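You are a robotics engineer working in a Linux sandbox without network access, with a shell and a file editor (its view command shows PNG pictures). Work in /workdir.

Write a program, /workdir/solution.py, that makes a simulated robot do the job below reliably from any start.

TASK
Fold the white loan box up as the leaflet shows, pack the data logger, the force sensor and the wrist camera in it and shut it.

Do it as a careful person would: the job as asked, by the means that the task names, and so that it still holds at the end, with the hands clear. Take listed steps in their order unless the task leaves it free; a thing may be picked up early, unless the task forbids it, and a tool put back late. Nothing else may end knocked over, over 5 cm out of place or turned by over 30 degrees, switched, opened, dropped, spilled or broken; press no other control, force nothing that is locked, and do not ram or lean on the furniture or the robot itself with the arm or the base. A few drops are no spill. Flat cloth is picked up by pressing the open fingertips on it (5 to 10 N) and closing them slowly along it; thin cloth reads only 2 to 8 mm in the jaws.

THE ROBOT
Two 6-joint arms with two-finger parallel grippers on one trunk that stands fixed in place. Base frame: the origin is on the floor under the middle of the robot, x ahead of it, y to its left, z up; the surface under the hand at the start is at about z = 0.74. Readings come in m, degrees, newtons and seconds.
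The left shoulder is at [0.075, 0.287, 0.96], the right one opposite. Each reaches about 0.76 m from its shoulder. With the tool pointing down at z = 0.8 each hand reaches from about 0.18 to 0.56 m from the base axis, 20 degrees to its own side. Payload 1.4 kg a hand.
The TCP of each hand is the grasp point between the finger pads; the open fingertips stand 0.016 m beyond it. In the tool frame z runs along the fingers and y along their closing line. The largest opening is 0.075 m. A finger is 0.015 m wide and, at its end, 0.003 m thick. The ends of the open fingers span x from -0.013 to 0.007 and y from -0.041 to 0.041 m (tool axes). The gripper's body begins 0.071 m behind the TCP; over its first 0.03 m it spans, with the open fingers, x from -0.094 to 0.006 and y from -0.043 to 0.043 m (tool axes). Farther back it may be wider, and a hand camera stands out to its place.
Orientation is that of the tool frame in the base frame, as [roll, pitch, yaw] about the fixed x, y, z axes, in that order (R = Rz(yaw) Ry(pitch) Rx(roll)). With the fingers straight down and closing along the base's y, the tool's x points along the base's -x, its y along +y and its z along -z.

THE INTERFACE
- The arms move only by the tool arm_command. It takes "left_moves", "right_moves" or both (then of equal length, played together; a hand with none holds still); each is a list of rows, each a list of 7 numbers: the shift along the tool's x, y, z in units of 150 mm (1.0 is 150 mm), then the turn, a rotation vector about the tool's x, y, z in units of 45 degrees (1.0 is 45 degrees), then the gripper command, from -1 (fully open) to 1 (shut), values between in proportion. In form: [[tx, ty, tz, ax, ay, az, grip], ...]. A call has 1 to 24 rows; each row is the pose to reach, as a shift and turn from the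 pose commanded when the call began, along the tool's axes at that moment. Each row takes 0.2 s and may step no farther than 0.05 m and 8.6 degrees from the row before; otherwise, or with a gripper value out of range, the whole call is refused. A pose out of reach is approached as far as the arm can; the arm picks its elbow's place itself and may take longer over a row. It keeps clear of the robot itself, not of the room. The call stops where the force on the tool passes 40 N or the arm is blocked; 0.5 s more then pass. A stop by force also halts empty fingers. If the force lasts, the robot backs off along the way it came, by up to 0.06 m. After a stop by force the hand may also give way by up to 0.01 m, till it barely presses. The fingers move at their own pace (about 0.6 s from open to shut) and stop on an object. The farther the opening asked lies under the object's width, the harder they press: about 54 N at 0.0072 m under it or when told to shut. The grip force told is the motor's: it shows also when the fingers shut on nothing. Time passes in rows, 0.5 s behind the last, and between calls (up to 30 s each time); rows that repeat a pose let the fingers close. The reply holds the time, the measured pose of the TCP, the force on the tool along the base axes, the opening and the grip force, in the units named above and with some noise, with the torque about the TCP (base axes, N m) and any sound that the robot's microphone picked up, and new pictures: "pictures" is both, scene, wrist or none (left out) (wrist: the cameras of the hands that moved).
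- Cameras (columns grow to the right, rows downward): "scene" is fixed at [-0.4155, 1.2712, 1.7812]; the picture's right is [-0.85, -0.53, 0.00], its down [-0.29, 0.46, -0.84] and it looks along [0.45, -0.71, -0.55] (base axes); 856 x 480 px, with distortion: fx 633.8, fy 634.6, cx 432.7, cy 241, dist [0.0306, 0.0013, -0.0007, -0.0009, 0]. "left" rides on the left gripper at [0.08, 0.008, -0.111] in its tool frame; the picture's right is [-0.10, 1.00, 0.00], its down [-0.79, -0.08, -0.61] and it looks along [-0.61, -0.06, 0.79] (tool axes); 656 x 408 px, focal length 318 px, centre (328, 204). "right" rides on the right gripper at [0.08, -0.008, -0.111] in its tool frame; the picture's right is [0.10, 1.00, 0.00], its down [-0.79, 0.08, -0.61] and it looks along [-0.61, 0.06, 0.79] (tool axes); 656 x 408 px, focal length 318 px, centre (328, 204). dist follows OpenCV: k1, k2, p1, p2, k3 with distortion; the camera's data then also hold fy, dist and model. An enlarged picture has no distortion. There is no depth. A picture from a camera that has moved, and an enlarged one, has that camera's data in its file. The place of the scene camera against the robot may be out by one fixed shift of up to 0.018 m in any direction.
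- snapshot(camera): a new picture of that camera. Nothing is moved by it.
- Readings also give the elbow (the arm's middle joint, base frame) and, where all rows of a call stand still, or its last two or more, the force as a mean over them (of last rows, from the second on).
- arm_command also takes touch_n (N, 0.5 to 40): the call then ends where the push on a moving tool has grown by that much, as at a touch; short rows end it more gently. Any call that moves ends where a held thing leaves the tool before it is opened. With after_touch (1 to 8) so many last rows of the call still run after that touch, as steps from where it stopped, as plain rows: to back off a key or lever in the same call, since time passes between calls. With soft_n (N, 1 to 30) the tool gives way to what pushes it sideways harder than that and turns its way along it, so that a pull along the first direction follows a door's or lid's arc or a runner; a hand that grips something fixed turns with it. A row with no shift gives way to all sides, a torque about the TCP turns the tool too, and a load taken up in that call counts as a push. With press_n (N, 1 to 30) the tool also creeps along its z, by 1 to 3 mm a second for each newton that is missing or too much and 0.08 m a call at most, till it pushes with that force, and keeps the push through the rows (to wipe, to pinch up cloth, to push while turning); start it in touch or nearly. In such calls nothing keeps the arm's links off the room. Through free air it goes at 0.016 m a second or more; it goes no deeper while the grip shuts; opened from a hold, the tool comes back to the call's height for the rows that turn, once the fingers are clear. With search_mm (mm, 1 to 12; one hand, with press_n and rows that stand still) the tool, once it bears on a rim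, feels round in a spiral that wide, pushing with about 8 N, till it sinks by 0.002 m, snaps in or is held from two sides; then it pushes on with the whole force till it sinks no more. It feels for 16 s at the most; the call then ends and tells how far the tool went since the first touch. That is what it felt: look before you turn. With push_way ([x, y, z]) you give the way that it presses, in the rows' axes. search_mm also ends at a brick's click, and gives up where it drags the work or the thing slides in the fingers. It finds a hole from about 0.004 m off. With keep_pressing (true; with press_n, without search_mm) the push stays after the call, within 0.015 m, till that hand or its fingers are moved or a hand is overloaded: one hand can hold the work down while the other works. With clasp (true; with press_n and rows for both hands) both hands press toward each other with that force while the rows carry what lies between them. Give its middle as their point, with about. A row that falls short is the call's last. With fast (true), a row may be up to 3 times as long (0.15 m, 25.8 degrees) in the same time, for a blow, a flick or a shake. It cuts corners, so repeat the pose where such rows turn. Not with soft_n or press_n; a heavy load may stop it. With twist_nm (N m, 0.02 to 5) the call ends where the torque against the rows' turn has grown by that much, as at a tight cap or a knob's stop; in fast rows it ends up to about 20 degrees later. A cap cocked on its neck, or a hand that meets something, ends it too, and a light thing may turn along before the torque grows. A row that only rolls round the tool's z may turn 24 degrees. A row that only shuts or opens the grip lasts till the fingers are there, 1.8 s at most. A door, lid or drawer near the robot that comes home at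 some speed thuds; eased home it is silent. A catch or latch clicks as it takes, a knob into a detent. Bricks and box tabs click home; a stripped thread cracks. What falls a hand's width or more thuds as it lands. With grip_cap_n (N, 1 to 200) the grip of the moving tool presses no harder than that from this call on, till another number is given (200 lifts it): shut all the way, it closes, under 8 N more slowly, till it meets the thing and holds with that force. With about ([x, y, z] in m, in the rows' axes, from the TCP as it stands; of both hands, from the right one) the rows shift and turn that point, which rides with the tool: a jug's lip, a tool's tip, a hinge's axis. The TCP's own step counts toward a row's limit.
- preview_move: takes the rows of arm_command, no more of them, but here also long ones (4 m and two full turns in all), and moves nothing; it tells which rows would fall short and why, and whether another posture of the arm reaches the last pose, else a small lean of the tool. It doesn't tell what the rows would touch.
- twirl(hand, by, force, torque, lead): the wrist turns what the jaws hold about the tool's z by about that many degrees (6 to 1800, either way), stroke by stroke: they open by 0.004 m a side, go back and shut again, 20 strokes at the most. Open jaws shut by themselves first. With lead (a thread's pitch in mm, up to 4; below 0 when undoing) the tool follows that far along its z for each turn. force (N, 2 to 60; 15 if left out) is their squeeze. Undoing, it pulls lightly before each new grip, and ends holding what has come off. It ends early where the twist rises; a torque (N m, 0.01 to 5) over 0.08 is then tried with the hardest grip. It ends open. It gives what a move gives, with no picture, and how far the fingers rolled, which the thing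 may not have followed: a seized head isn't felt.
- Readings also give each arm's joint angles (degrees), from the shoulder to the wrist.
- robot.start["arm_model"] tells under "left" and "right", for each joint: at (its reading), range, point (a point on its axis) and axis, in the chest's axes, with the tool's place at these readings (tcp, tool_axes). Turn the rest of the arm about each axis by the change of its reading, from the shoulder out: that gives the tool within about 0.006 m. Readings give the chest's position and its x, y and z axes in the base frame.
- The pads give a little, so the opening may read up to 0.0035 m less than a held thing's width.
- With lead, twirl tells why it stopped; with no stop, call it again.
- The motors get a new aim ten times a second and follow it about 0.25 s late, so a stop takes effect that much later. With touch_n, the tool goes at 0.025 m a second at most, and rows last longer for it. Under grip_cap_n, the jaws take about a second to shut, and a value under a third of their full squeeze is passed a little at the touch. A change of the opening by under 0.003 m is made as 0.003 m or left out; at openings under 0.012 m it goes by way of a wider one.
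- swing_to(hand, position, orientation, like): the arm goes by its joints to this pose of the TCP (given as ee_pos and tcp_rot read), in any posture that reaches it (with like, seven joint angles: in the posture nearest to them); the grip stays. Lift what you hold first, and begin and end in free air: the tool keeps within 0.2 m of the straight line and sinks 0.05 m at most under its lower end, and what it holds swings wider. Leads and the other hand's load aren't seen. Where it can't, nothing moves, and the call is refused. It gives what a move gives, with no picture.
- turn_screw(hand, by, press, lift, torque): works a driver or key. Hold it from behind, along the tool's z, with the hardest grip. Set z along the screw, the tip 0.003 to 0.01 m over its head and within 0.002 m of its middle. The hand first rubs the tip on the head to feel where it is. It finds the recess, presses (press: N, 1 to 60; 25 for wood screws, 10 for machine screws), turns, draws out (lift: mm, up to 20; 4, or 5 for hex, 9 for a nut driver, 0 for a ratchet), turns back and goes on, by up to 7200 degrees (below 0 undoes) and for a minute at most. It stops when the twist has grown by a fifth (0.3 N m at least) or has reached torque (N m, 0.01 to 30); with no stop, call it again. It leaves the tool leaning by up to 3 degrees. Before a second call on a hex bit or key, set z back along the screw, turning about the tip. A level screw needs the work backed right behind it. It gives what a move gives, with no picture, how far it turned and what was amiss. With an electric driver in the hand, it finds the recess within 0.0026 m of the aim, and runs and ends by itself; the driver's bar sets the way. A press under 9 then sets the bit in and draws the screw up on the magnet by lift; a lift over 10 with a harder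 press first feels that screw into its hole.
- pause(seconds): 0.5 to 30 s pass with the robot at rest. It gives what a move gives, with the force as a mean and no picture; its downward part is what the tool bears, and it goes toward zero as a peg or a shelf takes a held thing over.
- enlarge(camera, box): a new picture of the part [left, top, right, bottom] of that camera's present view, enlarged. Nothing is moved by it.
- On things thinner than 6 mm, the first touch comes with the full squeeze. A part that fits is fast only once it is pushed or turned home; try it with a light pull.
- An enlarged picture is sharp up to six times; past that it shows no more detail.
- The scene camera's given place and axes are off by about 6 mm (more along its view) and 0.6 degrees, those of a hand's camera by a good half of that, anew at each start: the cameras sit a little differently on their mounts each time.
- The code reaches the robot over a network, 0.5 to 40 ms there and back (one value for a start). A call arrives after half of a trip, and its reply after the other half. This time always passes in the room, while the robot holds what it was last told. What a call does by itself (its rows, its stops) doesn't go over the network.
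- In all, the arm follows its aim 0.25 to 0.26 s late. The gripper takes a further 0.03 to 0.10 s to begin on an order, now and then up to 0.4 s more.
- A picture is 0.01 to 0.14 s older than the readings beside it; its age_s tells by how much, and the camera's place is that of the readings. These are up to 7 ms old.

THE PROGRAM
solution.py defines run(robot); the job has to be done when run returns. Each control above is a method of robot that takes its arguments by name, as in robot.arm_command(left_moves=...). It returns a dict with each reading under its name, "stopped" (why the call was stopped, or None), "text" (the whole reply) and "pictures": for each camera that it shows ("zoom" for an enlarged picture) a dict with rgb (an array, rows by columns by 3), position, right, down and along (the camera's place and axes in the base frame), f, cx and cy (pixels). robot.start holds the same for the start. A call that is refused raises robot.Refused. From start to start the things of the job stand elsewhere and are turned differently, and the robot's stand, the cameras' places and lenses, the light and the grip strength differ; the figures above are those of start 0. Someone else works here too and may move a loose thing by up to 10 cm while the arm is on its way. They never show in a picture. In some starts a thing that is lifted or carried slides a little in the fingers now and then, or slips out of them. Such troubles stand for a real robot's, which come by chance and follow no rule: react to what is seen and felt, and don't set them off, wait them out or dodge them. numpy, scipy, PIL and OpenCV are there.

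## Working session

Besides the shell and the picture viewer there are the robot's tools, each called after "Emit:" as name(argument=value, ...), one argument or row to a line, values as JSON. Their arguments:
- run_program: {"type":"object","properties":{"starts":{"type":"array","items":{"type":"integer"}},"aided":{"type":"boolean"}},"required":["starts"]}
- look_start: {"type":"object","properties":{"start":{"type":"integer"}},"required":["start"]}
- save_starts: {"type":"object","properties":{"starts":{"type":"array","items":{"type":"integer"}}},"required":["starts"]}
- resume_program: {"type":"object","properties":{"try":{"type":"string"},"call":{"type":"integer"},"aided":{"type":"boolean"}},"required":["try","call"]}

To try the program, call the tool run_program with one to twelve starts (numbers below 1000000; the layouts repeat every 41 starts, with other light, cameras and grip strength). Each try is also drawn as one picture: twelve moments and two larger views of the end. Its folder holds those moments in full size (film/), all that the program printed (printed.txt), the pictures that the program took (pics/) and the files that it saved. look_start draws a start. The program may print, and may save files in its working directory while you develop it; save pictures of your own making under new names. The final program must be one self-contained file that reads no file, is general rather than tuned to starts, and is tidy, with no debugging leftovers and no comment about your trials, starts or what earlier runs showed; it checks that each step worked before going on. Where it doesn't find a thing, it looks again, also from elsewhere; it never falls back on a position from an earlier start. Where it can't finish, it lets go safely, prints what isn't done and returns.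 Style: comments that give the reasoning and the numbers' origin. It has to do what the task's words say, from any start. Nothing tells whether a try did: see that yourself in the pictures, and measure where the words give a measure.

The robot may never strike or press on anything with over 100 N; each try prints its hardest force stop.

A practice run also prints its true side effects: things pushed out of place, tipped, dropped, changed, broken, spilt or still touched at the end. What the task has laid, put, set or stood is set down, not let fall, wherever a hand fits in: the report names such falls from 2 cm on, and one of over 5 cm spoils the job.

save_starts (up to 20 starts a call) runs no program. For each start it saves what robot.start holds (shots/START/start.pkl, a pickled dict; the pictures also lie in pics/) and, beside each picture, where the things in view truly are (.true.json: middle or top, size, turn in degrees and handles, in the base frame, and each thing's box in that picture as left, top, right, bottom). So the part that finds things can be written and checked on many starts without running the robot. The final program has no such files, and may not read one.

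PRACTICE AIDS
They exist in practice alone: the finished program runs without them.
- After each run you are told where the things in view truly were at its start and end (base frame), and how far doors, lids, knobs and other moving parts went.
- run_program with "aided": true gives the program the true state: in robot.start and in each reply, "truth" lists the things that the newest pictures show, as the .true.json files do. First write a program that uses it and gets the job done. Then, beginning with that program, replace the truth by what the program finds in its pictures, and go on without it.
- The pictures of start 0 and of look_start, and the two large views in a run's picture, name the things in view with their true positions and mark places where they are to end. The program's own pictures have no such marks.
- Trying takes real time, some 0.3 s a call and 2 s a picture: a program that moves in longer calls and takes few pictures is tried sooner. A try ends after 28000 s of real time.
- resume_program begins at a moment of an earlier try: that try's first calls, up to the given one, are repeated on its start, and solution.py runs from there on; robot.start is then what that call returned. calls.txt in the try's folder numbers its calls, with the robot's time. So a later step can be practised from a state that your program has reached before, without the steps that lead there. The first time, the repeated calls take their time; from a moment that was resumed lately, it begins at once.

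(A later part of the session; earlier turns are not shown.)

Emit:
run_program(
  starts=[310,311,312,313,314,315,316,317,318,319],
)

```text
start 310: the program ran to its end; ended at 1041 s after 537 calls; force stops 0; side effects: none; picture: runs/095_start310/film.png
truly, at the start (base frame, m): white loan box middle [0.402, 0.118, 0.741], turned 7.0 degrees; data logger middle [0.292, -0.13, 0.75], turned -66.0 degrees; white loan box inside top [0.402, 0.12, 0.743], turned 7.0 degrees; force sensor middle [0.478, -0.267, 0.75], turned 37.0 degrees; wrist camera middle [0.465, -0.187, 0.75], turned -157.0 degrees; white loan box left side middle [0.292, 0.105, 0.741], turned to 0.0 degrees (shut 90.0, open 0.0); white loan box left front ear middle [0.304, -0.001, 0.741], turned to -0.0 degrees (shut 90.0, open 0.0); white loan box front wall middle [0.415, 0.013, 0.741], turned to -0.0 degrees (shut 90.0, open 0.0); white loan box left back ear middle [0.28, 0.21, 0.741], turned to 0.0 degrees (shut 90.0, open 0.0); white loan box wall top middle [0.418, -0.015, 0.741], turned to -0.0 degrees (shut 90.0, open 0.0); white loan box inner wall middle [0.421, -0.042, 0.741], turned to 0.0 degrees (shut 90.0, open 0.0); white loan box back wall middle [0.39, 0.224, 0.741], turned to -0.0 degrees (shut 90.0, open 0.0); white loan box right side middle [0.513, 0.131, 0.741], turned to 0.0 degrees (shut 90.0, open 0.0); white loan box right front ear middle [0.525, 0.024, 0.741], turned to -0.0 degrees (shut 90.0, open 0.0); white loan box left lid wing middle [0.278, 0.315, 0.741], turned to 0.0 degrees (shut 90.0, open 0.0); white loan box right back ear middle [0.5, 0.236, 0.741], turned to 0.0 degrees (shut 90.0, open 0.0)
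truly, at the end (base frame, m): white loan box wall top middle [0.381, -0.059, 0.791], turned to 86.8 degrees (shut 90.0, open 0.0); white loan box front wall middle [0.381, -0.062, 0.766], turned to 89.4 degrees (shut 90.0, open 0.0); white loan box inner wall middle [0.381, -0.055, 0.767], turned to 92.3 degrees (shut 90.0, open 0.0); white loan box lid flap middle [0.381, -0.05, 0.767], turned to 85.8 degrees (shut 90.0, open 0.0); white loan box back wall middle [0.374, 0.102, 0.766], turned to 87.5 degrees (shut 90.0, open 0.0); white loan box lid middle [0.377, 0.027, 0.789], turned to 93.9 degrees (shut 90.0, open 0.0); white loan box left side middle [0.291, 0.016, 0.766], turned to 89.5 degrees (shut 90.0, open 0.0); white loan box left lid wing middle [0.295, 0.021, 0.77], turned to 87.8 degrees (shut 90.0, open 0.0); white loan box right side middle [0.464, 0.024, 0.766], turned to 89.5 degrees (shut 90.0, open 0.0)
truly, parts that move: white loan box left side turns from 90 (shut) to 0 (open) degrees: 0 at the start, 0 to 138.6 on the way, 89.5 at the end; white loan box left front ear turns from 90 (shut) to 0 (open) degrees: -0 at the start, -5.9 to 149.6 on the way, 89.6 at the end; white loan box front wall turns from 90 (shut) to 0 (open) degrees: -0 at the start, -4 to 90.6 on the way, 89.4 at the end; white loan box left back ear turns from 90 (shut) to 0 (open) degrees: 0 at the start, -6 to 149.2 on the way, 89.4 at the end; white loan box wall top turns from 90 (shut) to 0 (open) degrees: -0 at the start, -0 to 97 on the way, 86.8 at the end; white loan box inner wall turns from 90 (shut) to 0 (open) degrees: 0 at the start, 0 to 108.9 on the way, 92.3 at the end; white loan box back wall turns from 90 (shut) to 0 (open) degrees: -0 at the start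, -5.9 to 90.6 on the way, 87.5 at the end; white loan box right side turns from 90 (shut) to 0 (open) degrees: 0 at the start, 0 to 139.6 on the way, 89.5 at the end
The box is folded, packed and shut.

start 311: the program ran to its end; ended at 1072 s after 562 calls; force stops 0; side effects: none; picture: runs/095_start311/film.png
truly, at the start (base frame, m): white loan box middle [0.386, 0.074, 0.741], turned 7.0 degrees; data logger middle [0.372, -0.218, 0.75], turned 169.0 degrees; white loan box inside top [0.386, 0.076, 0.743], turned 7.0 degrees; force sensor middle [0.615, -0.121, 0.75], turned -94.0 degrees; wrist camera middle [0.385, -0.136, 0.75], turned 97.0 degrees; white loan box left side middle [0.275, 0.061, 0.741], turned to -0.0 degrees (shut 90.0, open 0.0); white loan box inner wall middle [0.404, -0.086, 0.741], turned to -0.0 degrees (shut 90.0, open 0.0); white loan box wall top middle [0.401, -0.059, 0.741], turned to -0.0 degrees (shut 90.0, open 0.0); white loan box left front ear middle [0.288, -0.045, 0.741], turned to -0.0 degrees (shut 90.0, open 0.0); white loan box left back ear middle [0.264, 0.166, 0.741], turned to 0.0 degrees (shut 90.0, open 0.0); white loan box front wall middle [0.398, -0.032, 0.741], turned to -0.0 degrees (shut 90.0, open 0.0); white loan box back wall middle [0.374, 0.18, 0.741], turned to 0.0 degrees (shut 90.0, open 0.0); white loan box left lid wing middle [0.262, 0.272, 0.741], turned to 0.0 degrees (shut 90.0, open 0.0); white loan box right front ear middle [0.508, -0.02, 0.742], turned to -0.0 degrees (shut 90.0, open 0.0); white loan box right side middle [0.496, 0.087, 0.741], turned to -0.0 degrees (shut 90.0, open 0.0); white loan box lid middle [0.362, 0.28, 0.741], turned to 0.0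 degrees (shut 90.0, open 0.0)
truly, at the end (base frame, m): white loan box wall top middle [0.38, -0.065, 0.791], turned to 85.1 degrees (shut 90.0, open 0.0); white loan box front wall middle [0.38, -0.068, 0.766], turned to 89.4 degrees (shut 90.0, open 0.0); white loan box inner wall middle [0.38, -0.061, 0.767], turned to 94.0 degrees (shut 90.0, open 0.0); white loan box left side middle [0.293, 0.013, 0.766], turned to 89.6 degrees (shut 90.0, open 0.0); white loan box left lid wing middle [0.296, 0.017, 0.769], turned to 87.8 degrees (shut 90.0, open 0.0); white loan box lid middle [0.379, 0.02, 0.788], turned to 93.6 degrees (shut 90.0, open 0.0); white loan box back wall middle [0.378, 0.096, 0.766], turned to 88.4 degrees (shut 90.0, open 0.0); white loan box right side middle [0.466, 0.015, 0.766], turned to 89.5 degrees (shut 90.0, open 0.0)
truly, parts that move: white loan box left side turns from 90 (shut) to 0 (open) degrees: -0 at the start, -0.3 to 138.4 on the way, 89.6 at the end; white loan box inner wall turns from 90 (shut) to 0 (open) degrees: -0 at the start, -0 to 109.1 on the way, 94 at the end; white loan box wall top turns from 90 (shut) to 0 (open) degrees: -0 at the start, -0 to 96.4 on the way, 85.1 at the end; white loan box left front ear turns from 90 (shut) to 0 (open) degrees: -0 at the start, -5.5 to 150.1 on the way, 89.6 at the end; white loan box left back ear turns from 90 (shut) to 0 (open) degrees: 0 at the start, -5.6 to 149.2 on the way, 90.7 at the end; white loan box front wall turns from 90 (shut) to 0 (open) degrees: -0 at the start, -3.7 to 90.7 on the way, 89.4 at the end; white loan box back wall turns from 90 (shut) to 0 (open) degrees: 0 at the start, -5.2 to 90.6 on the way, 88.4 at the end; white loan box left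 lid wing turns from 90 (shut) to 0 (open) degrees: 0 at the start, 0 to 142.8 on the way, 87.8 at the end
The box is folded, packed and shut.

start 312: the program ran to its end; ended at 1019 s after 529 calls; force stops 0; side effects: none; picture: runs/095_start312/film.png
truly, at the start (base frame, m): white loan box middle [0.433, 0.086, 0.741], turned -6.0 degrees; data logger middle [0.582, -0.123, 0.75], turned -73.0 degrees; white loan box inside top [0.434, 0.088, 0.743], turned -6.0 degrees; force sensor middle [0.45, -0.206, 0.75], turned 50.0 degrees; wrist camera middle [0.452, -0.338, 0.75], turned 171.0 degrees; white loan box left front ear middle [0.312, -0.009, 0.741], turned to -0.0 degrees (shut 90.0, open 0.0); white loan box inner wall middle [0.416, -0.075, 0.741], turned to 0.0 degrees (shut 90.0, open 0.0); white loan box left side middle [0.323, 0.098, 0.741], turned to 0.0 degrees (shut 90.0, open 0.0); white loan box wall top middle [0.419, -0.047, 0.741], turned to -0.0 degrees (shut 90.0, open 0.0); white loan box front wall middle [0.422, -0.02, 0.741], turned to -0.0 degrees (shut 90.0, open 0.0); white loan box left back ear middle [0.334, 0.203, 0.741], turned to 0.0 degrees (shut 90.0, open 0.0); white loan box back wall middle [0.445, 0.192, 0.741], turned to -0.0 degrees (shut 90.0, open 0.0); white loan box right front ear middle [0.532, -0.033, 0.741], turned to -0.0 degrees (shut 90.0, open 0.0); white loan box left lid wing middle [0.356, 0.306, 0.741], turned to 0.0 degrees (shut 90.0, open 0.0); white loan box lid middle [0.456, 0.292, 0.741], turned to 0.0 degrees (shut 90.0, open 0.0); white loan box right side middle [0.544, 0.074, 0.741], turned to 0.0 degrees (shut 90.0, open 0.0)
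truly, at the end (base frame, m): white loan box wall top middle [0.378, -0.064, 0.791], turned to 85.0 degrees (shut 90.0, open 0.0); white loan box front wall middle [0.377, -0.068, 0.766], turned to 89.4 degrees (shut 90.0, open 0.0); white loan box inner wall middle [0.378, -0.06, 0.767], turned to 94.2 degrees (shut 90.0, open 0.0); white loan box lid flap middle [0.378, -0.056, 0.768], turned to 86.2 degrees (shut 90.0, open 0.0); white loan box lid middle [0.378, 0.021, 0.789], turned to 93.5 degrees (shut 90.0, open 0.0); white loan box left side middle [0.291, 0.015, 0.766], turned to 89.4 degrees (shut 90.0, open 0.0); white loan box left lid wing middle [0.296, 0.019, 0.77], turned to 87.9 degrees (shut 90.0, open 0.0); white loan box back wall middle [0.379, 0.097, 0.766], turned to 87.5 degrees (shut 90.0, open 0.0); white loan box right side middle [0.465, 0.014, 0.766], turned to 89.4 degrees (shut 90.0, open 0.0)
truly, parts that move: white loan box left front ear turns from 90 (shut) to 0 (open) degrees: -0 at the start, -6.1 to 149.7 on the way, 89.6 at the end; white loan box inner wall turns from 90 (shut) to 0 (open) degrees: 0 at the start, 0 to 108.2 on the way, 94.2 at the end; white loan box left side turns from 90 (shut) to 0 (open) degrees: 0 at the start, 0 to 138.8 on the way, 89.4 at the end; white loan box wall top turns from 90 (shut) to 0 (open) degrees: -0 at the start, -0 to 96.9 on the way, 85 at the end; white loan box front wall turns from 90 (shut) to 0 (open) degrees: -0 at the start, -4.2 to 90.7 on the way, 89.4 at the end; white loan box left back ear turns from 90 (shut) to 0 (open) degrees: 0 at the start, -6.3 to 149.3 on the way, 89.4 at the end; white loan box back wall turns from 90 (shut) to 0 (open) degrees: -0 at the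 start, -3.6 to 90.5 on the way, 87.5 at the end; white loan box right front ear turns from 90 (shut) to 0 (open) degrees: -0 at the start, -9.4 to 148.9 on the way, 89.6 at the end
The box is folded, packed and shut.

start 313: the program ran to its end; ended at 1063 s after 552 calls; force stops 0; side effects: none; picture: runs/095_start313/film.png
truly, at the start (base frame, m): white loan box middle [0.433, 0.143, 0.741], turned -3.0 degrees; data logger middle [0.599, -0.198, 0.75], turned -168.0 degrees; white loan box inside top [0.433, 0.144, 0.743], turned -3.0 degrees; force sensor middle [0.573, -0.095, 0.75], turned -98.0 degrees; wrist camera middle [0.354, -0.21, 0.75], turned 171.0 degrees; white loan box left side middle [0.322, 0.148, 0.741], turned to 0.0 degrees (shut 90.0, open 0.0); white loan box left front ear middle [0.316, 0.041, 0.741], turned to -0.0 degrees (shut 90.0, open 0.0); white loan box inner wall middle [0.425, -0.019, 0.741], turned to 0.0 degrees (shut 90.0, open 0.0); white loan box left back ear middle [0.328, 0.254, 0.741], turned to 0.0 degrees (shut 90.0, open 0.0); white loan box wall top middle [0.426, 0.009, 0.741], turned to -0.0 degrees (shut 90.0, open 0.0); white loan box front wall middle [0.427, 0.036, 0.741], turned to -0.0 degrees (shut 90.0, open 0.0); white loan box back wall middle [0.438, 0.249, 0.741], turned to -0.0 degrees (shut 90.0, open 0.0); white loan box right front ear middle [0.538, 0.029, 0.741], turned to -0.0 degrees (shut 90.0, open 0.0); white loan box left lid wing middle [0.343, 0.358, 0.741], turned to 0.0 degrees (shut 90.0, open 0.0); white loan box right side middle [0.544, 0.137, 0.741], turned to 0.0 degrees (shut 90.0, open 0.0); white loan box lid middle [0.444, 0.35, 0.741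], turned to 0.0 degrees (shut 90.0, open 0.0)
truly, at the end (base frame, m): white loan box middle [0.38, 0.023, 0.741], turned 2.0 degrees; white loan box inside top [0.38, 0.024, 0.743], turned 2.0 degrees; white loan box wall top middle [0.382, -0.056, 0.791], turned to 85.4 degrees (shut 90.0, open 0.0); white loan box front wall middle [0.383, -0.059, 0.766], turned to 89.4 degrees (shut 90.0, open 0.0); white loan box inner wall middle [0.382, -0.052, 0.767], turned to 93.7 degrees (shut 90.0, open 0.0); white loan box lid flap middle [0.382, -0.048, 0.767], turned to 86.0 degrees (shut 90.0, open 0.0); white loan box lid middle [0.38, 0.03, 0.789], turned to 93.7 degrees (shut 90.0, open 0.0); white loan box left side middle [0.293, 0.02, 0.766], turned to 89.4 degrees (shut 90.0, open 0.0); white loan box left lid wing middle [0.297, 0.025, 0.77], turned to 87.8 degrees (shut 90.0, open 0.0); white loan box back wall middle [0.378, 0.105, 0.766], turned to 87.5 degrees (shut 90.0, open 0.0); white loan box right lid wing middle [0.463, 0.029, 0.77], turned to 87.9 degrees (shut 90.0, open 0.0); white loan box right side middle [0.467, 0.025, 0.766], turned to 89.7 degrees (shut 90.0, open 0.0)
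truly, parts that move: white loan box left side turns from 90 (shut) to 0 (open) degrees: 0 at the start, 0 to 138.8 on the way, 89.4 at the end; white loan box left front ear turns from 90 (shut) to 0 (open) degrees: -0 at the start, -6.1 to 149.8 on the way, 89.6 at the end; white loan box inner wall turns from 90 (shut) to 0 (open) degrees: 0 at the start, 0 to 108.3 on the way, 93.7 at the end; white loan box left back ear turns from 90 (shut) to 0 (open) degrees: 0 at the start, -6.3 to 148.9 on the way, 89.4 at the end; white loan box wall top turns from 90 (shut) to 0 (open) degrees: -0 at the start, -0 to 97.4 on the way, 85.4 at the end; white loan box front wall turns from 90 (shut) to 0 (open) degrees: -0 at the start, -4 to 90.6 on the way, 89.4 at the end; white loan box back wall turns from 90 (shut) to 0 (open) degrees: -0 at the start, -8.1 to 90.5 on the way, 87.5 at the end; white loan box right front ear turns from 90 (shut) to 0 (open) degrees: -0 at the start, -8.3 to 148.6 on the way, 89.6 at the end
Could not make room: stopped in row 6 (right hand): the held thing left the tool; the commanded pose is now the measured one
The box is folded, packed and shut.

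start 314: the program ran to its end; ended at 1162 s after 638 calls; force stops 0; side effects: none; picture: runs/095_start314/film.png
truly, at the start (base frame, m): white loan box middle [0.489, 0.203, 0.741], turned 17.0 degrees; data logger middle [0.568, -0.051, 0.75], turned 113.0 degrees; white loan box inside top [0.489, 0.204, 0.743], turned 17.0 degrees; force sensor middle [0.378, -0.046, 0.75], turned 35.0 degrees; wrist camera middle [0.681, -0.068, 0.75], turned 4.0 degrees; white loan box left side middle [0.383, 0.17, 0.741], turned to 0.0 degrees (shut 90.0, open 0.0); white loan box left back ear middle [0.352, 0.271, 0.741], turned to 0.0 degrees (shut 90.0, open 0.0); white loan box left front ear middle [0.415, 0.067, 0.741], turned to -0.0 degrees (shut 90.0, open 0.0); white loan box back wall middle [0.458, 0.304, 0.741], turned to -0.0 degrees (shut 90.0, open 0.0); white loan box front wall middle [0.521, 0.101, 0.741], turned to -0.0 degrees (shut 90.0, open 0.0); white loan box left lid wing middle [0.331, 0.374, 0.741], turned to 0.0 degrees (shut 90.0, open 0.0); white loan box wall top middle [0.529, 0.075, 0.741], turned to -0.0 degrees (shut 90.0, open 0.0); white loan box inner wall middle [0.537, 0.048, 0.741], turned to 0.0 degrees (shut 90.0, open 0.0); white loan box lid middle [0.428, 0.401, 0.741], turned to 0.0 degrees (shut 90.0, open 0.0); white loan box right side middle [0.596, 0.236, 0.741], turned to 0.0 degrees (shut 90.0, open 0.0); white loan box right back ear middle [0.564, 0.337, 0.741], turned to 0.0 degrees (shut 90.0, open 0.0)
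truly, at the end (base frame, m): white loan box wall top middle [0.376, -0.061, 0.791], turned to 88.3 degrees (shut 90.0, open 0.0); white loan box front wall middle [0.376, -0.064, 0.766], turned to 89.4 degrees (shut 90.0, open 0.0); white loan box inner wall middle [0.376, -0.057, 0.767], turned to 90.9 degrees (shut 90.0, open 0.0); white loan box lid flap middle [0.376, -0.053, 0.768], turned to 86.3 degrees (shut 90.0, open 0.0); white loan box back wall middle [0.373, 0.1, 0.766], turned to 87.5 degrees (shut 90.0, open 0.0); white loan box lid middle [0.374, 0.024, 0.789], turned to 93.4 degrees (shut 90.0, open 0.0); white loan box left side middle [0.288, 0.016, 0.766], turned to 89.4 degrees (shut 90.0, open 0.0); white loan box left lid wing middle [0.292, 0.02, 0.77], turned to 88.1 degrees (shut 90.0, open 0.0); white loan box right side middle [0.461, 0.019, 0.766], turned to 89.4 degrees (shut 90.0, open 0.0)
truly, parts that move: white loan box left side turns from 90 (shut) to 0 (open) degrees: 0 at the start, 0 to 138.9 on the way, 89.4 at the end; white loan box left back ear turns from 90 (shut) to 0 (open) degrees: 0 at the start, -6.6 to 149.5 on the way, 89.4 at the end; white loan box left front ear turns from 90 (shut) to 0 (open) degrees: -0 at the start, -6.4 to 149.5 on the way, 89.6 at the end; white loan box back wall turns from 90 (shut) to 0 (open) degrees: -0 at the start, -3.9 to 90.5 on the way, 87.5 at the end; white loan box front wall turns from 90 (shut) to 0 (open) degrees: -0 at the start, -4.4 to 90.6 on the way, 89.4 at the end; white loan box left lid wing turns from 90 (shut) to 0 (open) degrees: 0 at the start, 0 to 148 on the way, 88.1 at the end; white loan box wall top turns from 90 (shut) to 0 (open) degrees: -0 at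 the start, -0 to 97 on the way, 88.3 at the end; white loan box inner wall turns from 90 (shut) to 0 (open) degrees: 0 at the start, 0 to 109 on the way, 90.9 at the end
Could not fold the sides: the far side has stayed flat
Could not pack the instruments: the box is not seen in the shape that it should have
The box is folded, packed and shut.

start 315: the program ran to its end; ended at 1115 s after 573 calls; force stops 0; side effects: none; picture: runs/095_start315/film.png
truly, at the start (base frame, m): white loan box middle [0.519, 0.081, 0.741], turned 6.0 degrees; data logger middle [0.543, -0.216, 0.75], turned -112.0 degrees; white loan box inside top [0.519, 0.083, 0.743], turned 6.0 degrees; force sensor middle [0.746, -0.304, 0.75], turned 38.0 degrees; wrist camera middle [0.467, -0.217, 0.75], turned -79.0 degrees; white loan box left side middle [0.408, 0.07, 0.741], turned to 0.0 degrees (shut 90.0, open 0.0); white loan box left back ear middle [0.398, 0.175, 0.741], turned to 0.0 degrees (shut 90.0, open 0.0); white loan box left front ear middle [0.419, -0.037, 0.741], turned to -0.0 degrees (shut 90.0, open 0.0); white loan box back wall middle [0.508, 0.187, 0.741], turned to -0.0 degrees (shut 90.0, open 0.0); white loan box inner wall middle [0.535, -0.08, 0.741], turned to 0.0 degrees (shut 90.0, open 0.0); white loan box left lid wing middle [0.397, 0.28, 0.741], turned to 0.0 degrees (shut 90.0, open 0.0); white loan box front wall middle [0.53, -0.025, 0.741], turned to -0.0 degrees (shut 90.0, open 0.0); white loan box wall top middle [0.532, -0.052, 0.741], turned to -0.0 degrees (shut 90.0, open 0.0); white loan box lid middle [0.498, 0.287, 0.741], turned to 0.0 degrees (shut 90.0, open 0.0); white loan box right side middle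 [0.629, 0.092, 0.741], turned to 0.0 degrees (shut 90.0, open 0.0); white loan box right back ear middle [0.619, 0.198, 0.741], turned to 0.0 degrees (shut 90.0, open 0.0)
truly, at the end (base frame, m): white loan box wall top middle [0.418, -0.071, 0.791], turned to 85.3 degrees (shut 90.0, open 0.0); white loan box front wall middle [0.418, -0.075, 0.766], turned to 89.4 degrees (shut 90.0, open 0.0); white loan box inner wall middle [0.418, -0.068, 0.767], turned to 93.8 degrees (shut 90.0, open 0.0); white loan box left side middle [0.333, 0.008, 0.766], turned to 89.7 degrees (shut 90.0, open 0.0); white loan box left lid wing middle [0.337, 0.013, 0.768], turned to 87.9 degrees (shut 90.0, open 0.0); white loan box lid middle [0.419, 0.014, 0.787], turned to 94.9 degrees (shut 90.0, open 0.0); white loan box back wall middle [0.42, 0.09, 0.766], turned to 87.6 degrees (shut 90.0, open 0.0); white loan box right side middle [0.506, 0.006, 0.766], turned to 89.9 degrees (shut 90.0, open 0.0)
truly, parts that move: white loan box left side turns from 90 (shut) to 0 (open) degrees: 0 at the start, -0.1 to 139.1 on the way, 89.7 at the end; white loan box left back ear turns from 90 (shut) to 0 (open) degrees: 0 at the start, -6.8 to 150.1 on the way, 89.6 at the end; white loan box left front ear turns from 90 (shut) to 0 (open) degrees: -0 at the start, -6.7 to 149.5 on the way, 89.6 at the end; white loan box back wall turns from 90 (shut) to 0 (open) degrees: -0 at the start, -3 to 90.5 on the way, 87.6 at the end; white loan box inner wall turns from 90 (shut) to 0 (open) degrees: 0 at the start, 0 to 108.8 on the way, 93.8 at the end; white loan box left lid wing turns from 90 (shut) to 0 (open) degrees: 0 at the start, 0 to 150.8 on the way, 87.9 at the end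; white loan box front wall turns from 90 (shut) to 0 (open) degrees: -0 at the start, -4.7 to 90.6 on the way, 89.4 at the end; white loan box wall top turns from 90 (shut) to 0 (open) degrees: -0 at the start, -0 to 97.7 on the way, 85.3 at the end
The box is folded, packed and shut.

start 316: the program ran to its end; ended at 1061 s after 558 calls; force stops 0; side effects: none; picture: runs/095_start316/film.png
truly, at the start (base frame, m): white loan box middle [0.411, 0.115, 0.741], turned -14.0 degrees; data logger middle [0.288, -0.161, 0.75], turned 80.0 degrees; white loan box inside top [0.411, 0.117, 0.743], turned -14.0 degrees; force sensor middle [0.379, -0.184, 0.75], turned 4.0 degrees; wrist camera middle [0.491, -0.223, 0.75], turned -62.0 degrees; white loan box left side middle [0.303, 0.141, 0.741], turned to 0.0 degrees (shut 90.0, open 0.0); white loan box left front ear middle [0.277, 0.037, 0.741], turned to -0.0 degrees (shut 90.0, open 0.0); white loan box left back ear middle [0.328, 0.244, 0.741], turned to 0.0 degrees (shut 90.0, open 0.0); white loan box front wall middle [0.385, 0.012, 0.741], turned to -0.0 degrees (shut 90.0, open 0.0); white loan box wall top middle [0.379, -0.015, 0.741], turned to -0.0 degrees (shut 90.0, open 0.0); white loan box back wall middle [0.436, 0.218, 0.741], turned to -0.0 degrees (shut 90.0, open 0.0); white loan box inner wall middle [0.372, -0.042, 0.741], turned to 0.0 degrees (shut 90.0, open 0.0); white loan box right side middle [0.519, 0.089, 0.741], turned to 0.0 degrees (shut 90.0, open 0.0); white loan box left lid wing middle [0.362, 0.343, 0.741], turned to 0.0 degrees (shut 90.0, open 0.0); white loan box right front ear middle [0.493, -0.016, 0.741], turned to -0.0 degrees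 (shut 90.0, open 0.0); white loan box lid middle [0.46, 0.316, 0.741], turned to 0.0 degrees (shut 90.0, open 0.0)
truly, at the end (base frame, m): white loan box wall top middle [0.376, -0.063, 0.791], turned to 86.1 degrees (shut 90.0, open 0.0); white loan box front wall middle [0.376, -0.066, 0.766], turned to 89.4 degrees (shut 90.0, open 0.0); white loan box inner wall middle [0.376, -0.059, 0.767], turned to 93.0 degrees (shut 90.0, open 0.0); white loan box lid middle [0.376, 0.023, 0.788], turned to 93.4 degrees (shut 90.0, open 0.0); white loan box left side middle [0.289, 0.015, 0.766], turned to 89.5 degrees (shut 90.0, open 0.0); white loan box left lid wing middle [0.293, 0.019, 0.769], turned to 87.8 degrees (shut 90.0, open 0.0); white loan box back wall middle [0.375, 0.098, 0.766], turned to 88.1 degrees (shut 90.0, open 0.0); white loan box right side middle [0.462, 0.017, 0.766], turned to 89.4 degrees (shut 90.0, open 0.0)
truly, parts that move: white loan box left side turns from 90 (shut) to 0 (open) degrees: 0 at the start, 0 to 138.8 on the way, 89.5 at the end; white loan box left front ear turns from 90 (shut) to 0 (open) degrees: -0 at the start, -6.2 to 149.4 on the way, 89.6 at the end; white loan box left back ear turns from 90 (shut) to 0 (open) degrees: 0 at the start, -6.4 to 149 on the way, 90.4 at the end; white loan box front wall turns from 90 (shut) to 0 (open) degrees: -0 at the start, -3.6 to 90.7 on the way, 89.4 at the end; white loan box wall top turns from 90 (shut) to 0 (open) degrees: -0 at the start, -0 to 96.3 on the way, 86.1 at the end; white loan box back wall turns from 90 (shut) to 0 (open) degrees: -0 at the start, -4.2 to 90.5 on the way, 88.1 at the end; white loan box inner wall turns from 90 (shut) to 0 (open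) degrees: 0 at the start, 0 to 108.1 on the way, 93 at the end; white loan box right side turns from 90 (shut) to 0 (open) degrees: 0 at the start, 0 to 140.1 on the way, 89.4 at the end
Could not fold the sides: the far side has stayed flat
The box is folded, packed and shut.

start 317: the program ran to its end; ended at 1034 s after 551 calls; force stops 0; side effects: none; picture: runs/095_start317/film.png
truly, at the start (base frame, m): white loan box middle [0.411, 0.214, 0.741], turned 22.0 degrees; data logger middle [0.627, -0.164, 0.75], turned 148.0 degrees; white loan box inside top [0.411, 0.216, 0.743], turned 22.0 degrees; force sensor middle [0.533, -0.114, 0.75], turned -113.0 degrees; wrist camera middle [0.426, -0.144, 0.75], turned -116.0 degrees; white loan box left front ear middle [0.35, 0.073, 0.741], turned to -0.0 degrees (shut 90.0, open 0.0); white loan box left side middle [0.309, 0.172, 0.741], turned to 0.0 degrees (shut 90.0, open 0.0); white loan box front wall middle [0.452, 0.116, 0.741], turned to -0.0 degrees (shut 90.0, open 0.0); white loan box wall top middle [0.463, 0.09, 0.741], turned to -0.0 degrees (shut 90.0, open 0.0); white loan box inner wall middle [0.473, 0.065, 0.741], turned to -0.0 degrees (shut 90.0, open 0.0); white loan box left back ear middle [0.268, 0.27, 0.741], turned to 0.0 degrees (shut 90.0, open 0.0); white loan box back wall middle [0.371, 0.313, 0.741], turned to -0.0 degrees (shut 90.0, open 0.0); white loan box right front ear middle [0.555, 0.158, 0.741], turned to -0.0 degrees (shut 90.0, open 0.0); white loan box right side middle [0.514, 0.257, 0.741], turned to -0.0 degrees (shut 90.0, open 0.0); white loan box left lid wing middle [0.238, 0.37, 0.741], turned to 0.0 degrees (shut 90.0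, open 0.0); white loan box right back ear middle [0.474, 0.355, 0.741], turned to 0.0 degrees (shut 90.0, open 0.0)
truly, at the end (base frame, m): white loan box wall top middle [0.381, -0.06, 0.791], turned to 85.6 degrees (shut 90.0, open 0.0); white loan box front wall middle [0.381, -0.063, 0.766], turned to 89.4 degrees (shut 90.0, open 0.0); white loan box inner wall middle [0.381, -0.056, 0.767], turned to 93.6 degrees (shut 90.0, open 0.0); white loan box lid flap middle [0.381, -0.052, 0.769], turned to 87.0 degrees (shut 90.0, open 0.0); white loan box lid middle [0.378, 0.025, 0.79], turned to 92.7 degrees (shut 90.0, open 0.0); white loan box left lid wing middle [0.296, 0.02, 0.771], turned to 87.7 degrees (shut 90.0, open 0.0); white loan box left side middle [0.292, 0.016, 0.766], turned to 89.3 degrees (shut 90.0, open 0.0); white loan box back wall middle [0.376, 0.101, 0.766], turned to 87.7 degrees (shut 90.0, open 0.0); white loan box right side middle [0.465, 0.021, 0.766], turned to 89.5 degrees (shut 90.0, open 0.0)
truly, parts that move: white loan box left front ear turns from 90 (shut) to 0 (open) degrees: -0 at the start, -5.7 to 149.6 on the way, 89.6 at the end; white loan box left side turns from 90 (shut) to 0 (open) degrees: 0 at the start, 0 to 138.5 on the way, 89.3 at the end; white loan box front wall turns from 90 (shut) to 0 (open) degrees: -0 at the start, -3.5 to 90.6 on the way, 89.4 at the end; white loan box wall top turns from 90 (shut) to 0 (open) degrees: -0 at the start, -0.1 to 96.7 on the way, 85.6 at the end; white loan box inner wall turns from 90 (shut) to 0 (open) degrees: -0 at the start, -0 to 108.6 on the way, 93.6 at the end; white loan box left back ear turns from 90 (shut) to 0 (open) degrees: 0 at the start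, -5.8 to 148.6 on the way, 89.4 at the end; white loan box back wall turns from 90 (shut) to 0 (open) degrees: -0 at the start, -8.8 to 90.5 on the way, 87.7 at the end; white loan box right front ear turns from 90 (shut) to 0 (open) degrees: -0 at the start, -8.4 to 147.7 on the way, 89.6 at the end
The box is folded, packed and shut.

start 318: the program ran to its end; ended at 1005 s after 521 calls; force stops 0; side effects: none; picture: runs/095_start318/film.png
truly, at the start (base frame, m): white loan box middle [0.318, 0.216, 0.741], turned 37.0 degrees; data logger middle [0.331, -0.122, 0.75], turned 168.0 degrees; white loan box inside top [0.317, 0.217, 0.743], turned 37.0 degrees; force sensor middle [0.238, -0.11, 0.75], turned -5.0 degrees; wrist camera middle [0.442, -0.069, 0.75], turned 143.0 degrees; white loan box front wall middle [0.381, 0.13, 0.741], turned to -0.0 degrees (shut 90.0, open 0.0); white loan box right side middle [0.407, 0.282, 0.741], turned to 0.0 degrees (shut 90.0, open 0.0); white loan box wall top middle [0.398, 0.108, 0.741], turned to -0.0 degrees (shut 90.0, open 0.0); white loan box left side middle [0.229, 0.149, 0.741], turned to 0.0 degrees (shut 90.0, open 0.0); white loan box back wall middle [0.254, 0.301, 0.741], turned to -0.0 degrees (shut 90.0, open 0.0); white loan box right front ear middle [0.471, 0.196, 0.741], turned to -0.0 degrees (shut 90.0, open 0.0); white loan box inner wall middle [0.414, 0.086, 0.741], turned to -0.0 degrees (shut 90.0, open 0.0); white loan box left front ear middle [0.293, 0.063, 0.741], turned to -0.0 degrees (shut 90.0, open 0.0); white loan box right back ear middle [0.344, 0.367, 0.741], turned to 0.0 degrees (shut 90.0, open 0.0); white loan box left back ear middle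 [0.166, 0.234, 0.741], turned to 0.0 degrees (shut 90.0, open 0.0); leaflet middle [0.63, 0.19, 0.873], turned -99.0 degrees
truly, at the end (base frame, m): white loan box wall top middle [0.368, -0.072, 0.791], turned to 85.2 degrees (shut 90.0, open 0.0); white loan box front wall middle [0.368, -0.075, 0.766], turned to 89.4 degrees (shut 90.0, open 0.0); white loan box inner wall middle [0.368, -0.068, 0.767], turned to 94.0 degrees (shut 90.0, open 0.0); white loan box left side middle [0.28, 0.006, 0.766], turned to 89.6 degrees (shut 90.0, open 0.0); white loan box lid middle [0.367, 0.014, 0.788], turned to 94.5 degrees (shut 90.0, open 0.0); white loan box left lid wing middle [0.284, 0.01, 0.769], turned to 87.8 degrees (shut 90.0, open 0.0); white loan box back wall middle [0.366, 0.089, 0.766], turned to 87.5 degrees (shut 90.0, open 0.0); white loan box right side middle [0.453, 0.007, 0.766], turned to 90.5 degrees (shut 90.0, open 0.0); leaflet middle [0.63, 0.19, 0.873], turned -99.0 degrees
truly, parts that move: white loan box front wall turns from 90 (shut) to 0 (open) degrees: -0 at the start, -2.5 to 90.7 on the way, 89.4 at the end; white loan box right side turns from 90 (shut) to 0 (open) degrees: 0 at the start, 0 to 138.8 on the way, 90.5 at the end; white loan box wall top turns from 90 (shut) to 0 (open) degrees: -0 at the start, -0 to 97.7 on the way, 85.2 at the end; white loan box left side turns from 90 (shut) to 0 (open) degrees: 0 at the start, 0 to 137.2 on the way, 89.6 at the end; white loan box back wall turns from 90 (shut) to 0 (open) degrees: -0 at the start, -6.7 to 90.5 on the way, 87.5 at the end; white loan box right front ear turns from 90 (shut) to 0 (open) degrees: -0 at the start, -6.2 to 148.4 on the way, 89.6 at the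 end; white loan box inner wall turns from 90 (shut) to 0 (open) degrees: -0 at the start, -0 to 108.3 on the way, 94 at the end; white loan box left front ear turns from 90 (shut) to 0 (open) degrees: -0 at the start, -3.8 to 149.8 on the way, 89.6 at the end
The box is folded, packed and shut.

start 319: the program ran to its end; ended at 1073 s after 560 calls; force stops 0; side effects: none; picture: runs/095_start319/film.png
truly, at the start (base frame, m): white loan box middle [0.39, 0.34, 0.741], turned -1.0 degrees; data logger middle [0.263, 0.114, 0.75], turned -152.0 degrees; white loan box inside top [0.391, 0.341, 0.743], turned -1.0 degrees; force sensor middle [0.392, 0.062, 0.75], turned -159.0 degrees; wrist camera middle [0.286, 0.008, 0.75], turned 19.0 degrees; white loan box left side middle [0.279, 0.342, 0.741], turned to 0.0 degrees (shut 90.0, open 0.0); white loan box inner wall middle [0.387, 0.178, 0.741], turned to 0.0 degrees (shut 90.0, open 0.0); white loan box left back ear middle [0.282, 0.447, 0.741], turned to 0.0 degrees (shut 90.0, open 0.0); white loan box left front ear middle [0.277, 0.234, 0.741], turned to -0.0 degrees (shut 90.0, open 0.0); white loan box back wall middle [0.393, 0.446, 0.741], turned to -0.0 degrees (shut 90.0, open 0.0); white loan box front wall middle [0.388, 0.233, 0.741], turned to -0.0 degrees (shut 90.0, open 0.0); white loan box wall top middle [0.388, 0.205, 0.741], turned to -0.0 degrees (shut 90.0, open 0.0); white loan box right side middle [0.502, 0.337, 0.741], turned to 0.0 degrees (shut 90.0, open 0.0); white loan box right back ear middle [0.503, 0.443, 0.741], turned to 0.0 degrees (shut 90.0, open 0.0); white loan box right front ear middle [0.499, 0.23, 0.741], turned to -0.0 degrees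 (shut 90.0, open 0.0); white loan box left lid wing middle [0.294, 0.552, 0.741], turned to 0.0 degrees (shut 90.0, open 0.0)
truly, at the end (base frame, m): white loan box wall top middle [0.369, -0.071, 0.791], turned to 87.0 degrees (shut 90.0, open 0.0); white loan box front wall middle [0.369, -0.074, 0.766], turned to 89.4 degrees (shut 90.0, open 0.0); white loan box inner wall middle [0.369, -0.067, 0.767], turned to 92.2 degrees (shut 90.0, open 0.0); white loan box lid flap middle [0.369, -0.063, 0.769], turned to 86.7 degrees (shut 90.0, open 0.0); white loan box back wall middle [0.37, 0.09, 0.766], turned to 87.4 degrees (shut 90.0, open 0.0); white loan box lid middle [0.369, 0.015, 0.79], turned to 93.0 degrees (shut 90.0, open 0.0); white loan box left lid wing middle [0.287, 0.012, 0.771], turned to 88.2 degrees (shut 90.0, open 0.0); white loan box left side middle [0.283, 0.008, 0.766], turned to 89.3 degrees (shut 90.0, open 0.0); white loan box right side middle [0.456, 0.007, 0.766], turned to 89.3 degrees (shut 90.0, open 0.0); leaflet middle [0.672, 0.389, 0.873], turned -82.0 degrees
truly, parts that move: white loan box left side turns from 90 (shut) to 0 (open) degrees: 0 at the start, 0 to 138.9 on the way, 89.3 at the end; white loan box inner wall turns from 90 (shut) to 0 (open) degrees: 0 at the start, 0 to 108.7 on the way, 92.2 at the end; white loan box left back ear turns from 90 (shut) to 0 (open) degrees: 0 at the start, -6.5 to 148.7 on the way, 89.4 at the end; white loan box left front ear turns from 90 (shut) to 0 (open) degrees: -0 at the start, -6.3 to 149.7 on the way, 89.6 at the end; white loan box back wall turns from 90 (shut) to 0 (open) degrees: -0 at the start, -2.8 to 90.5 on the way, 87.4 at the end; white loan box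 front wall turns from 90 (shut) to 0 (open) degrees: -0 at the start, -2.9 to 90.7 on the way, 89.4 at the end; white loan box wall top turns from 90 (shut) to 0 (open) degrees: -0 at the start, -0 to 97.3 on the way, 87 at the end; white loan box right side turns from 90 (shut) to 0 (open) degrees: 0 at the start, 0 to 140.4 on the way, 89.3 at the end
Could not fold the sides: the far side has stayed flat
The box is folded, packed and shut.
```

```bash
cd /workdir; ls runs/095_start310 runs/095_start310/film; ls runs/095_start310/pics | grep png | tail -8; grep -n -i "snapshot" runs/095_start310/calls.txt | tail -7 | cut -c1-120; grep -n -i "left the tool\|thud" runs/095_start31*/calls.txt | cut -c1-200 | head; cat runs/095_start313/printed.txt
```

```text
runs/095_start310:
calls.txt
film
film.png
pics
printed.txt
solution.py

runs/095_start310/film:
00_0s.png
01_33s.png
02_69s.png
03_108s.png
04_157s.png
05_227s.png
06_353s.png
07_511s.png
08_670s.png
09_788s.png
10_923s.png
11_1041s.png
549_right.png
562_left.png
564_right.png
567_right.png
570_left.png
572_right.png
592_left.png
594_right.png
506:506 974.4 s snapshot
508:508 975.4 s snapshot
511:511 979.5 s snapshot
514:514 983.5 s snapshot
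516:516 984.5 s snapshot
535:535 1039.9 s snapshot
537:537 1040.9 s snapshot
Could not make room: stopped in row 6 (right hand): the held thing left the tool; the commanded pose is now the measured one
The box is folded, packed and shut.
```

```bash
cd /workdir && cat > dev/t27.py <<'EOF'
# per try: the look into the packed box, and the last view of the shut one
import sys,glob,cv2,numpy as np
tiles=[]
for d in sorted(glob.glob('/workdir/runs/'+sys.argv[1])):
    ps=sorted(glob.glob(d+'/pics/*_right.png'),key=lambda p:int(p.split('/')[-1].split('_')[0]))
    pair=[cv2.resize(cv2.imread(p),(410,255)) for p in (ps[-3],ps[-1])]
    t=np.hstack(pair);cv2.putText(t,d[-3:],(6,24),0,0.8,(0,0,255),2);tiles.append(t)
cv2.imwrite('/workdir/dev/sheet_095.png',np.vstack([np.hstack(tiles[i:i+2]) for i in range(0,10,2)]))
EOF
python3 dev/t27.py '095_*'; md5sum solution.py runs/095_start310/solution.py; cat src/*.py | md5sum
```

```text
89566b859d5f6de44a8e9f08f6cd6f8c  solution.py
89566b859d5f6de44a8e9f08f6cd6f8c  runs/095_start310/solution.py
89566b859d5f6de44a8e9f08f6cd6f8c  -
```

View /workdir/dev/sheet_095.png

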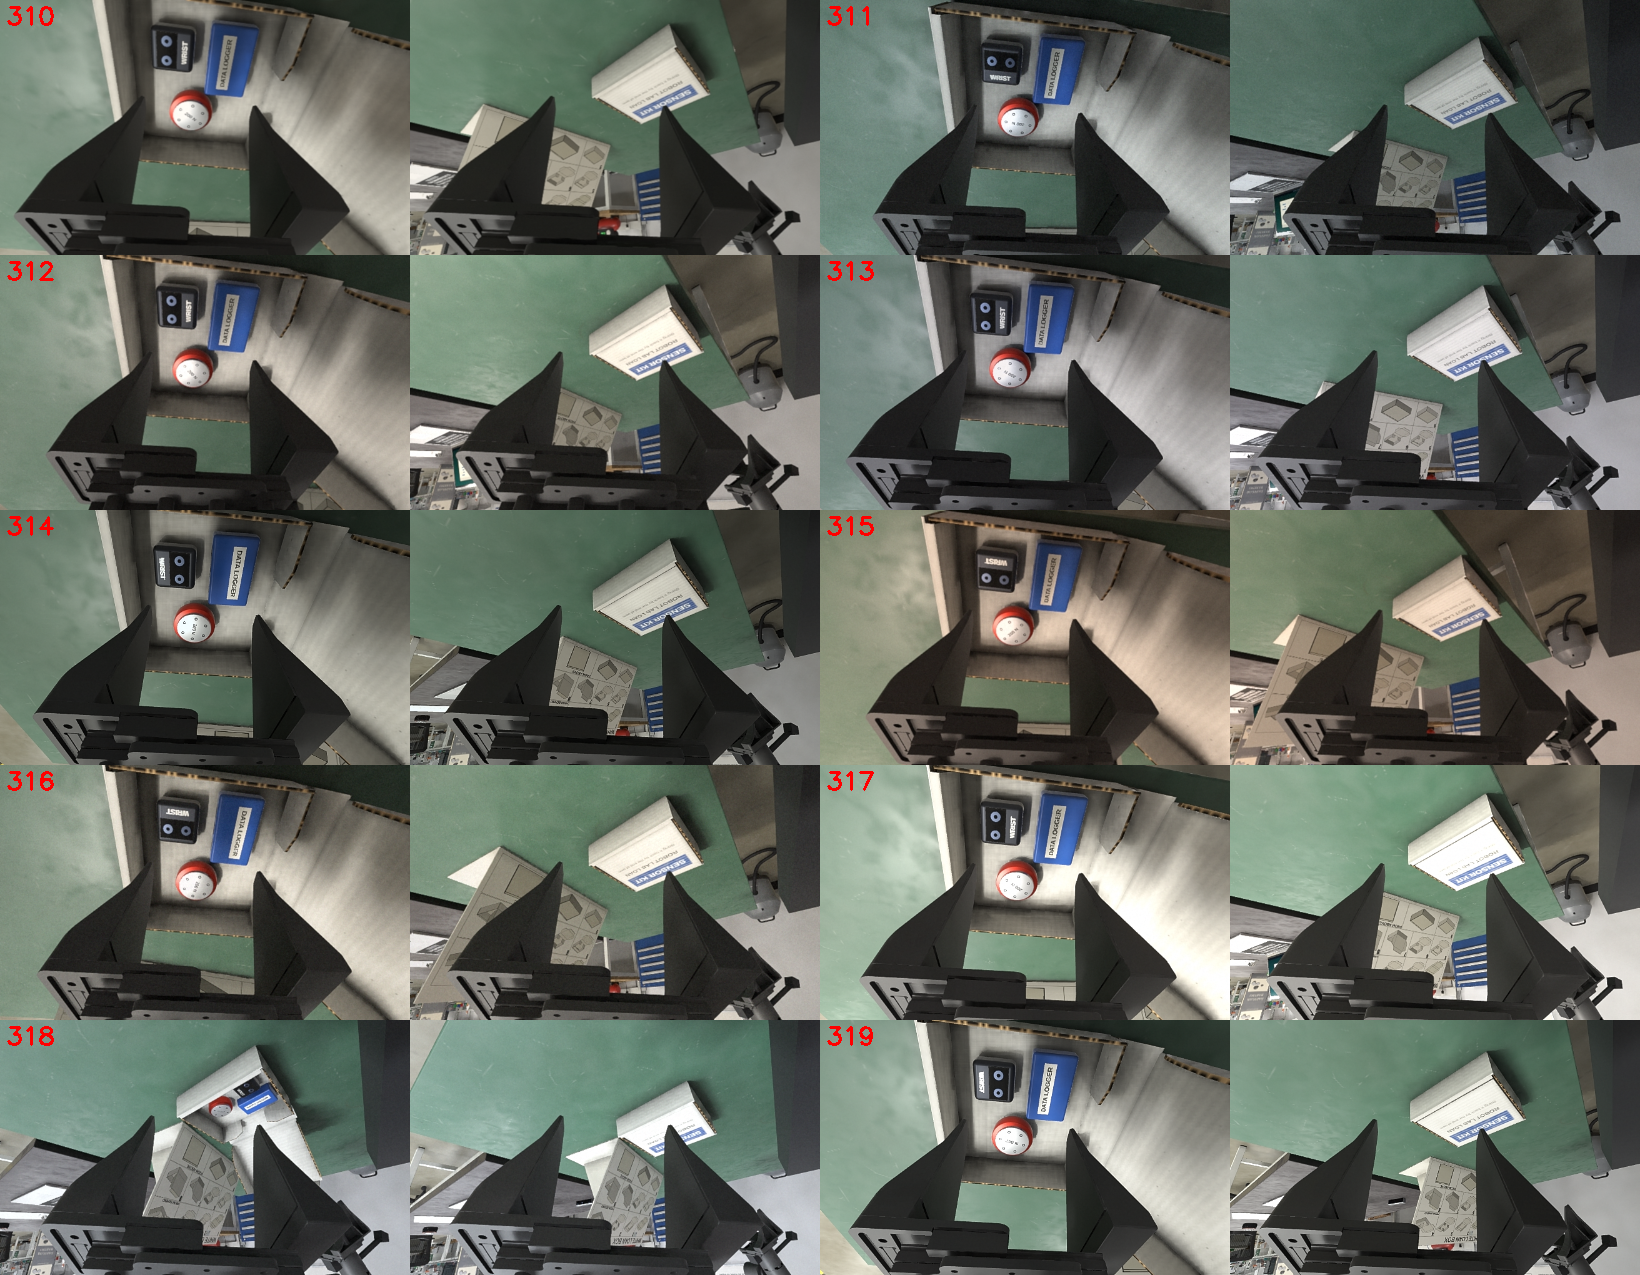

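View /workdir/runs/095_start313/film.png

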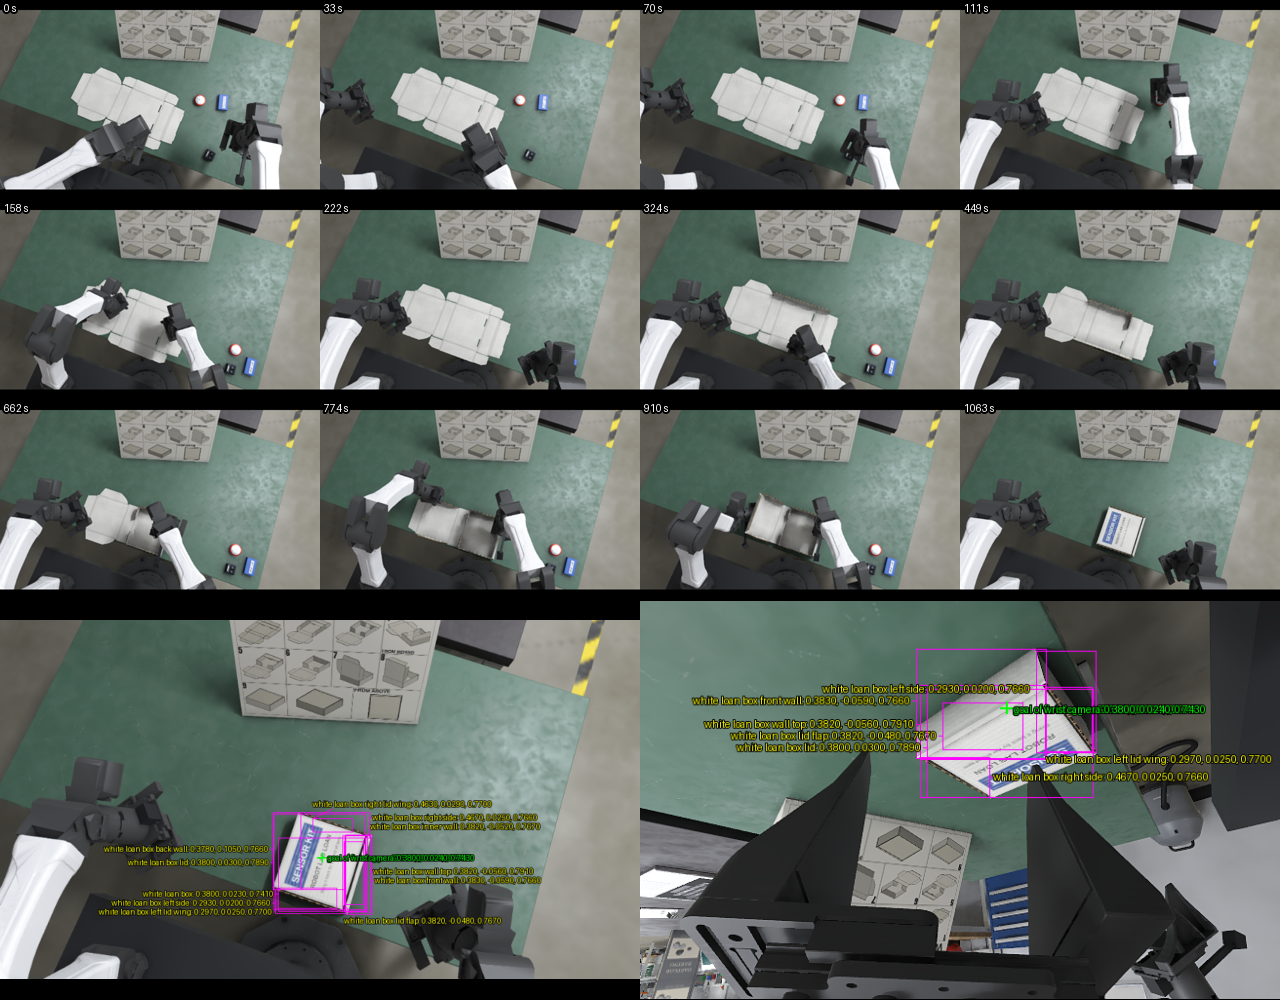

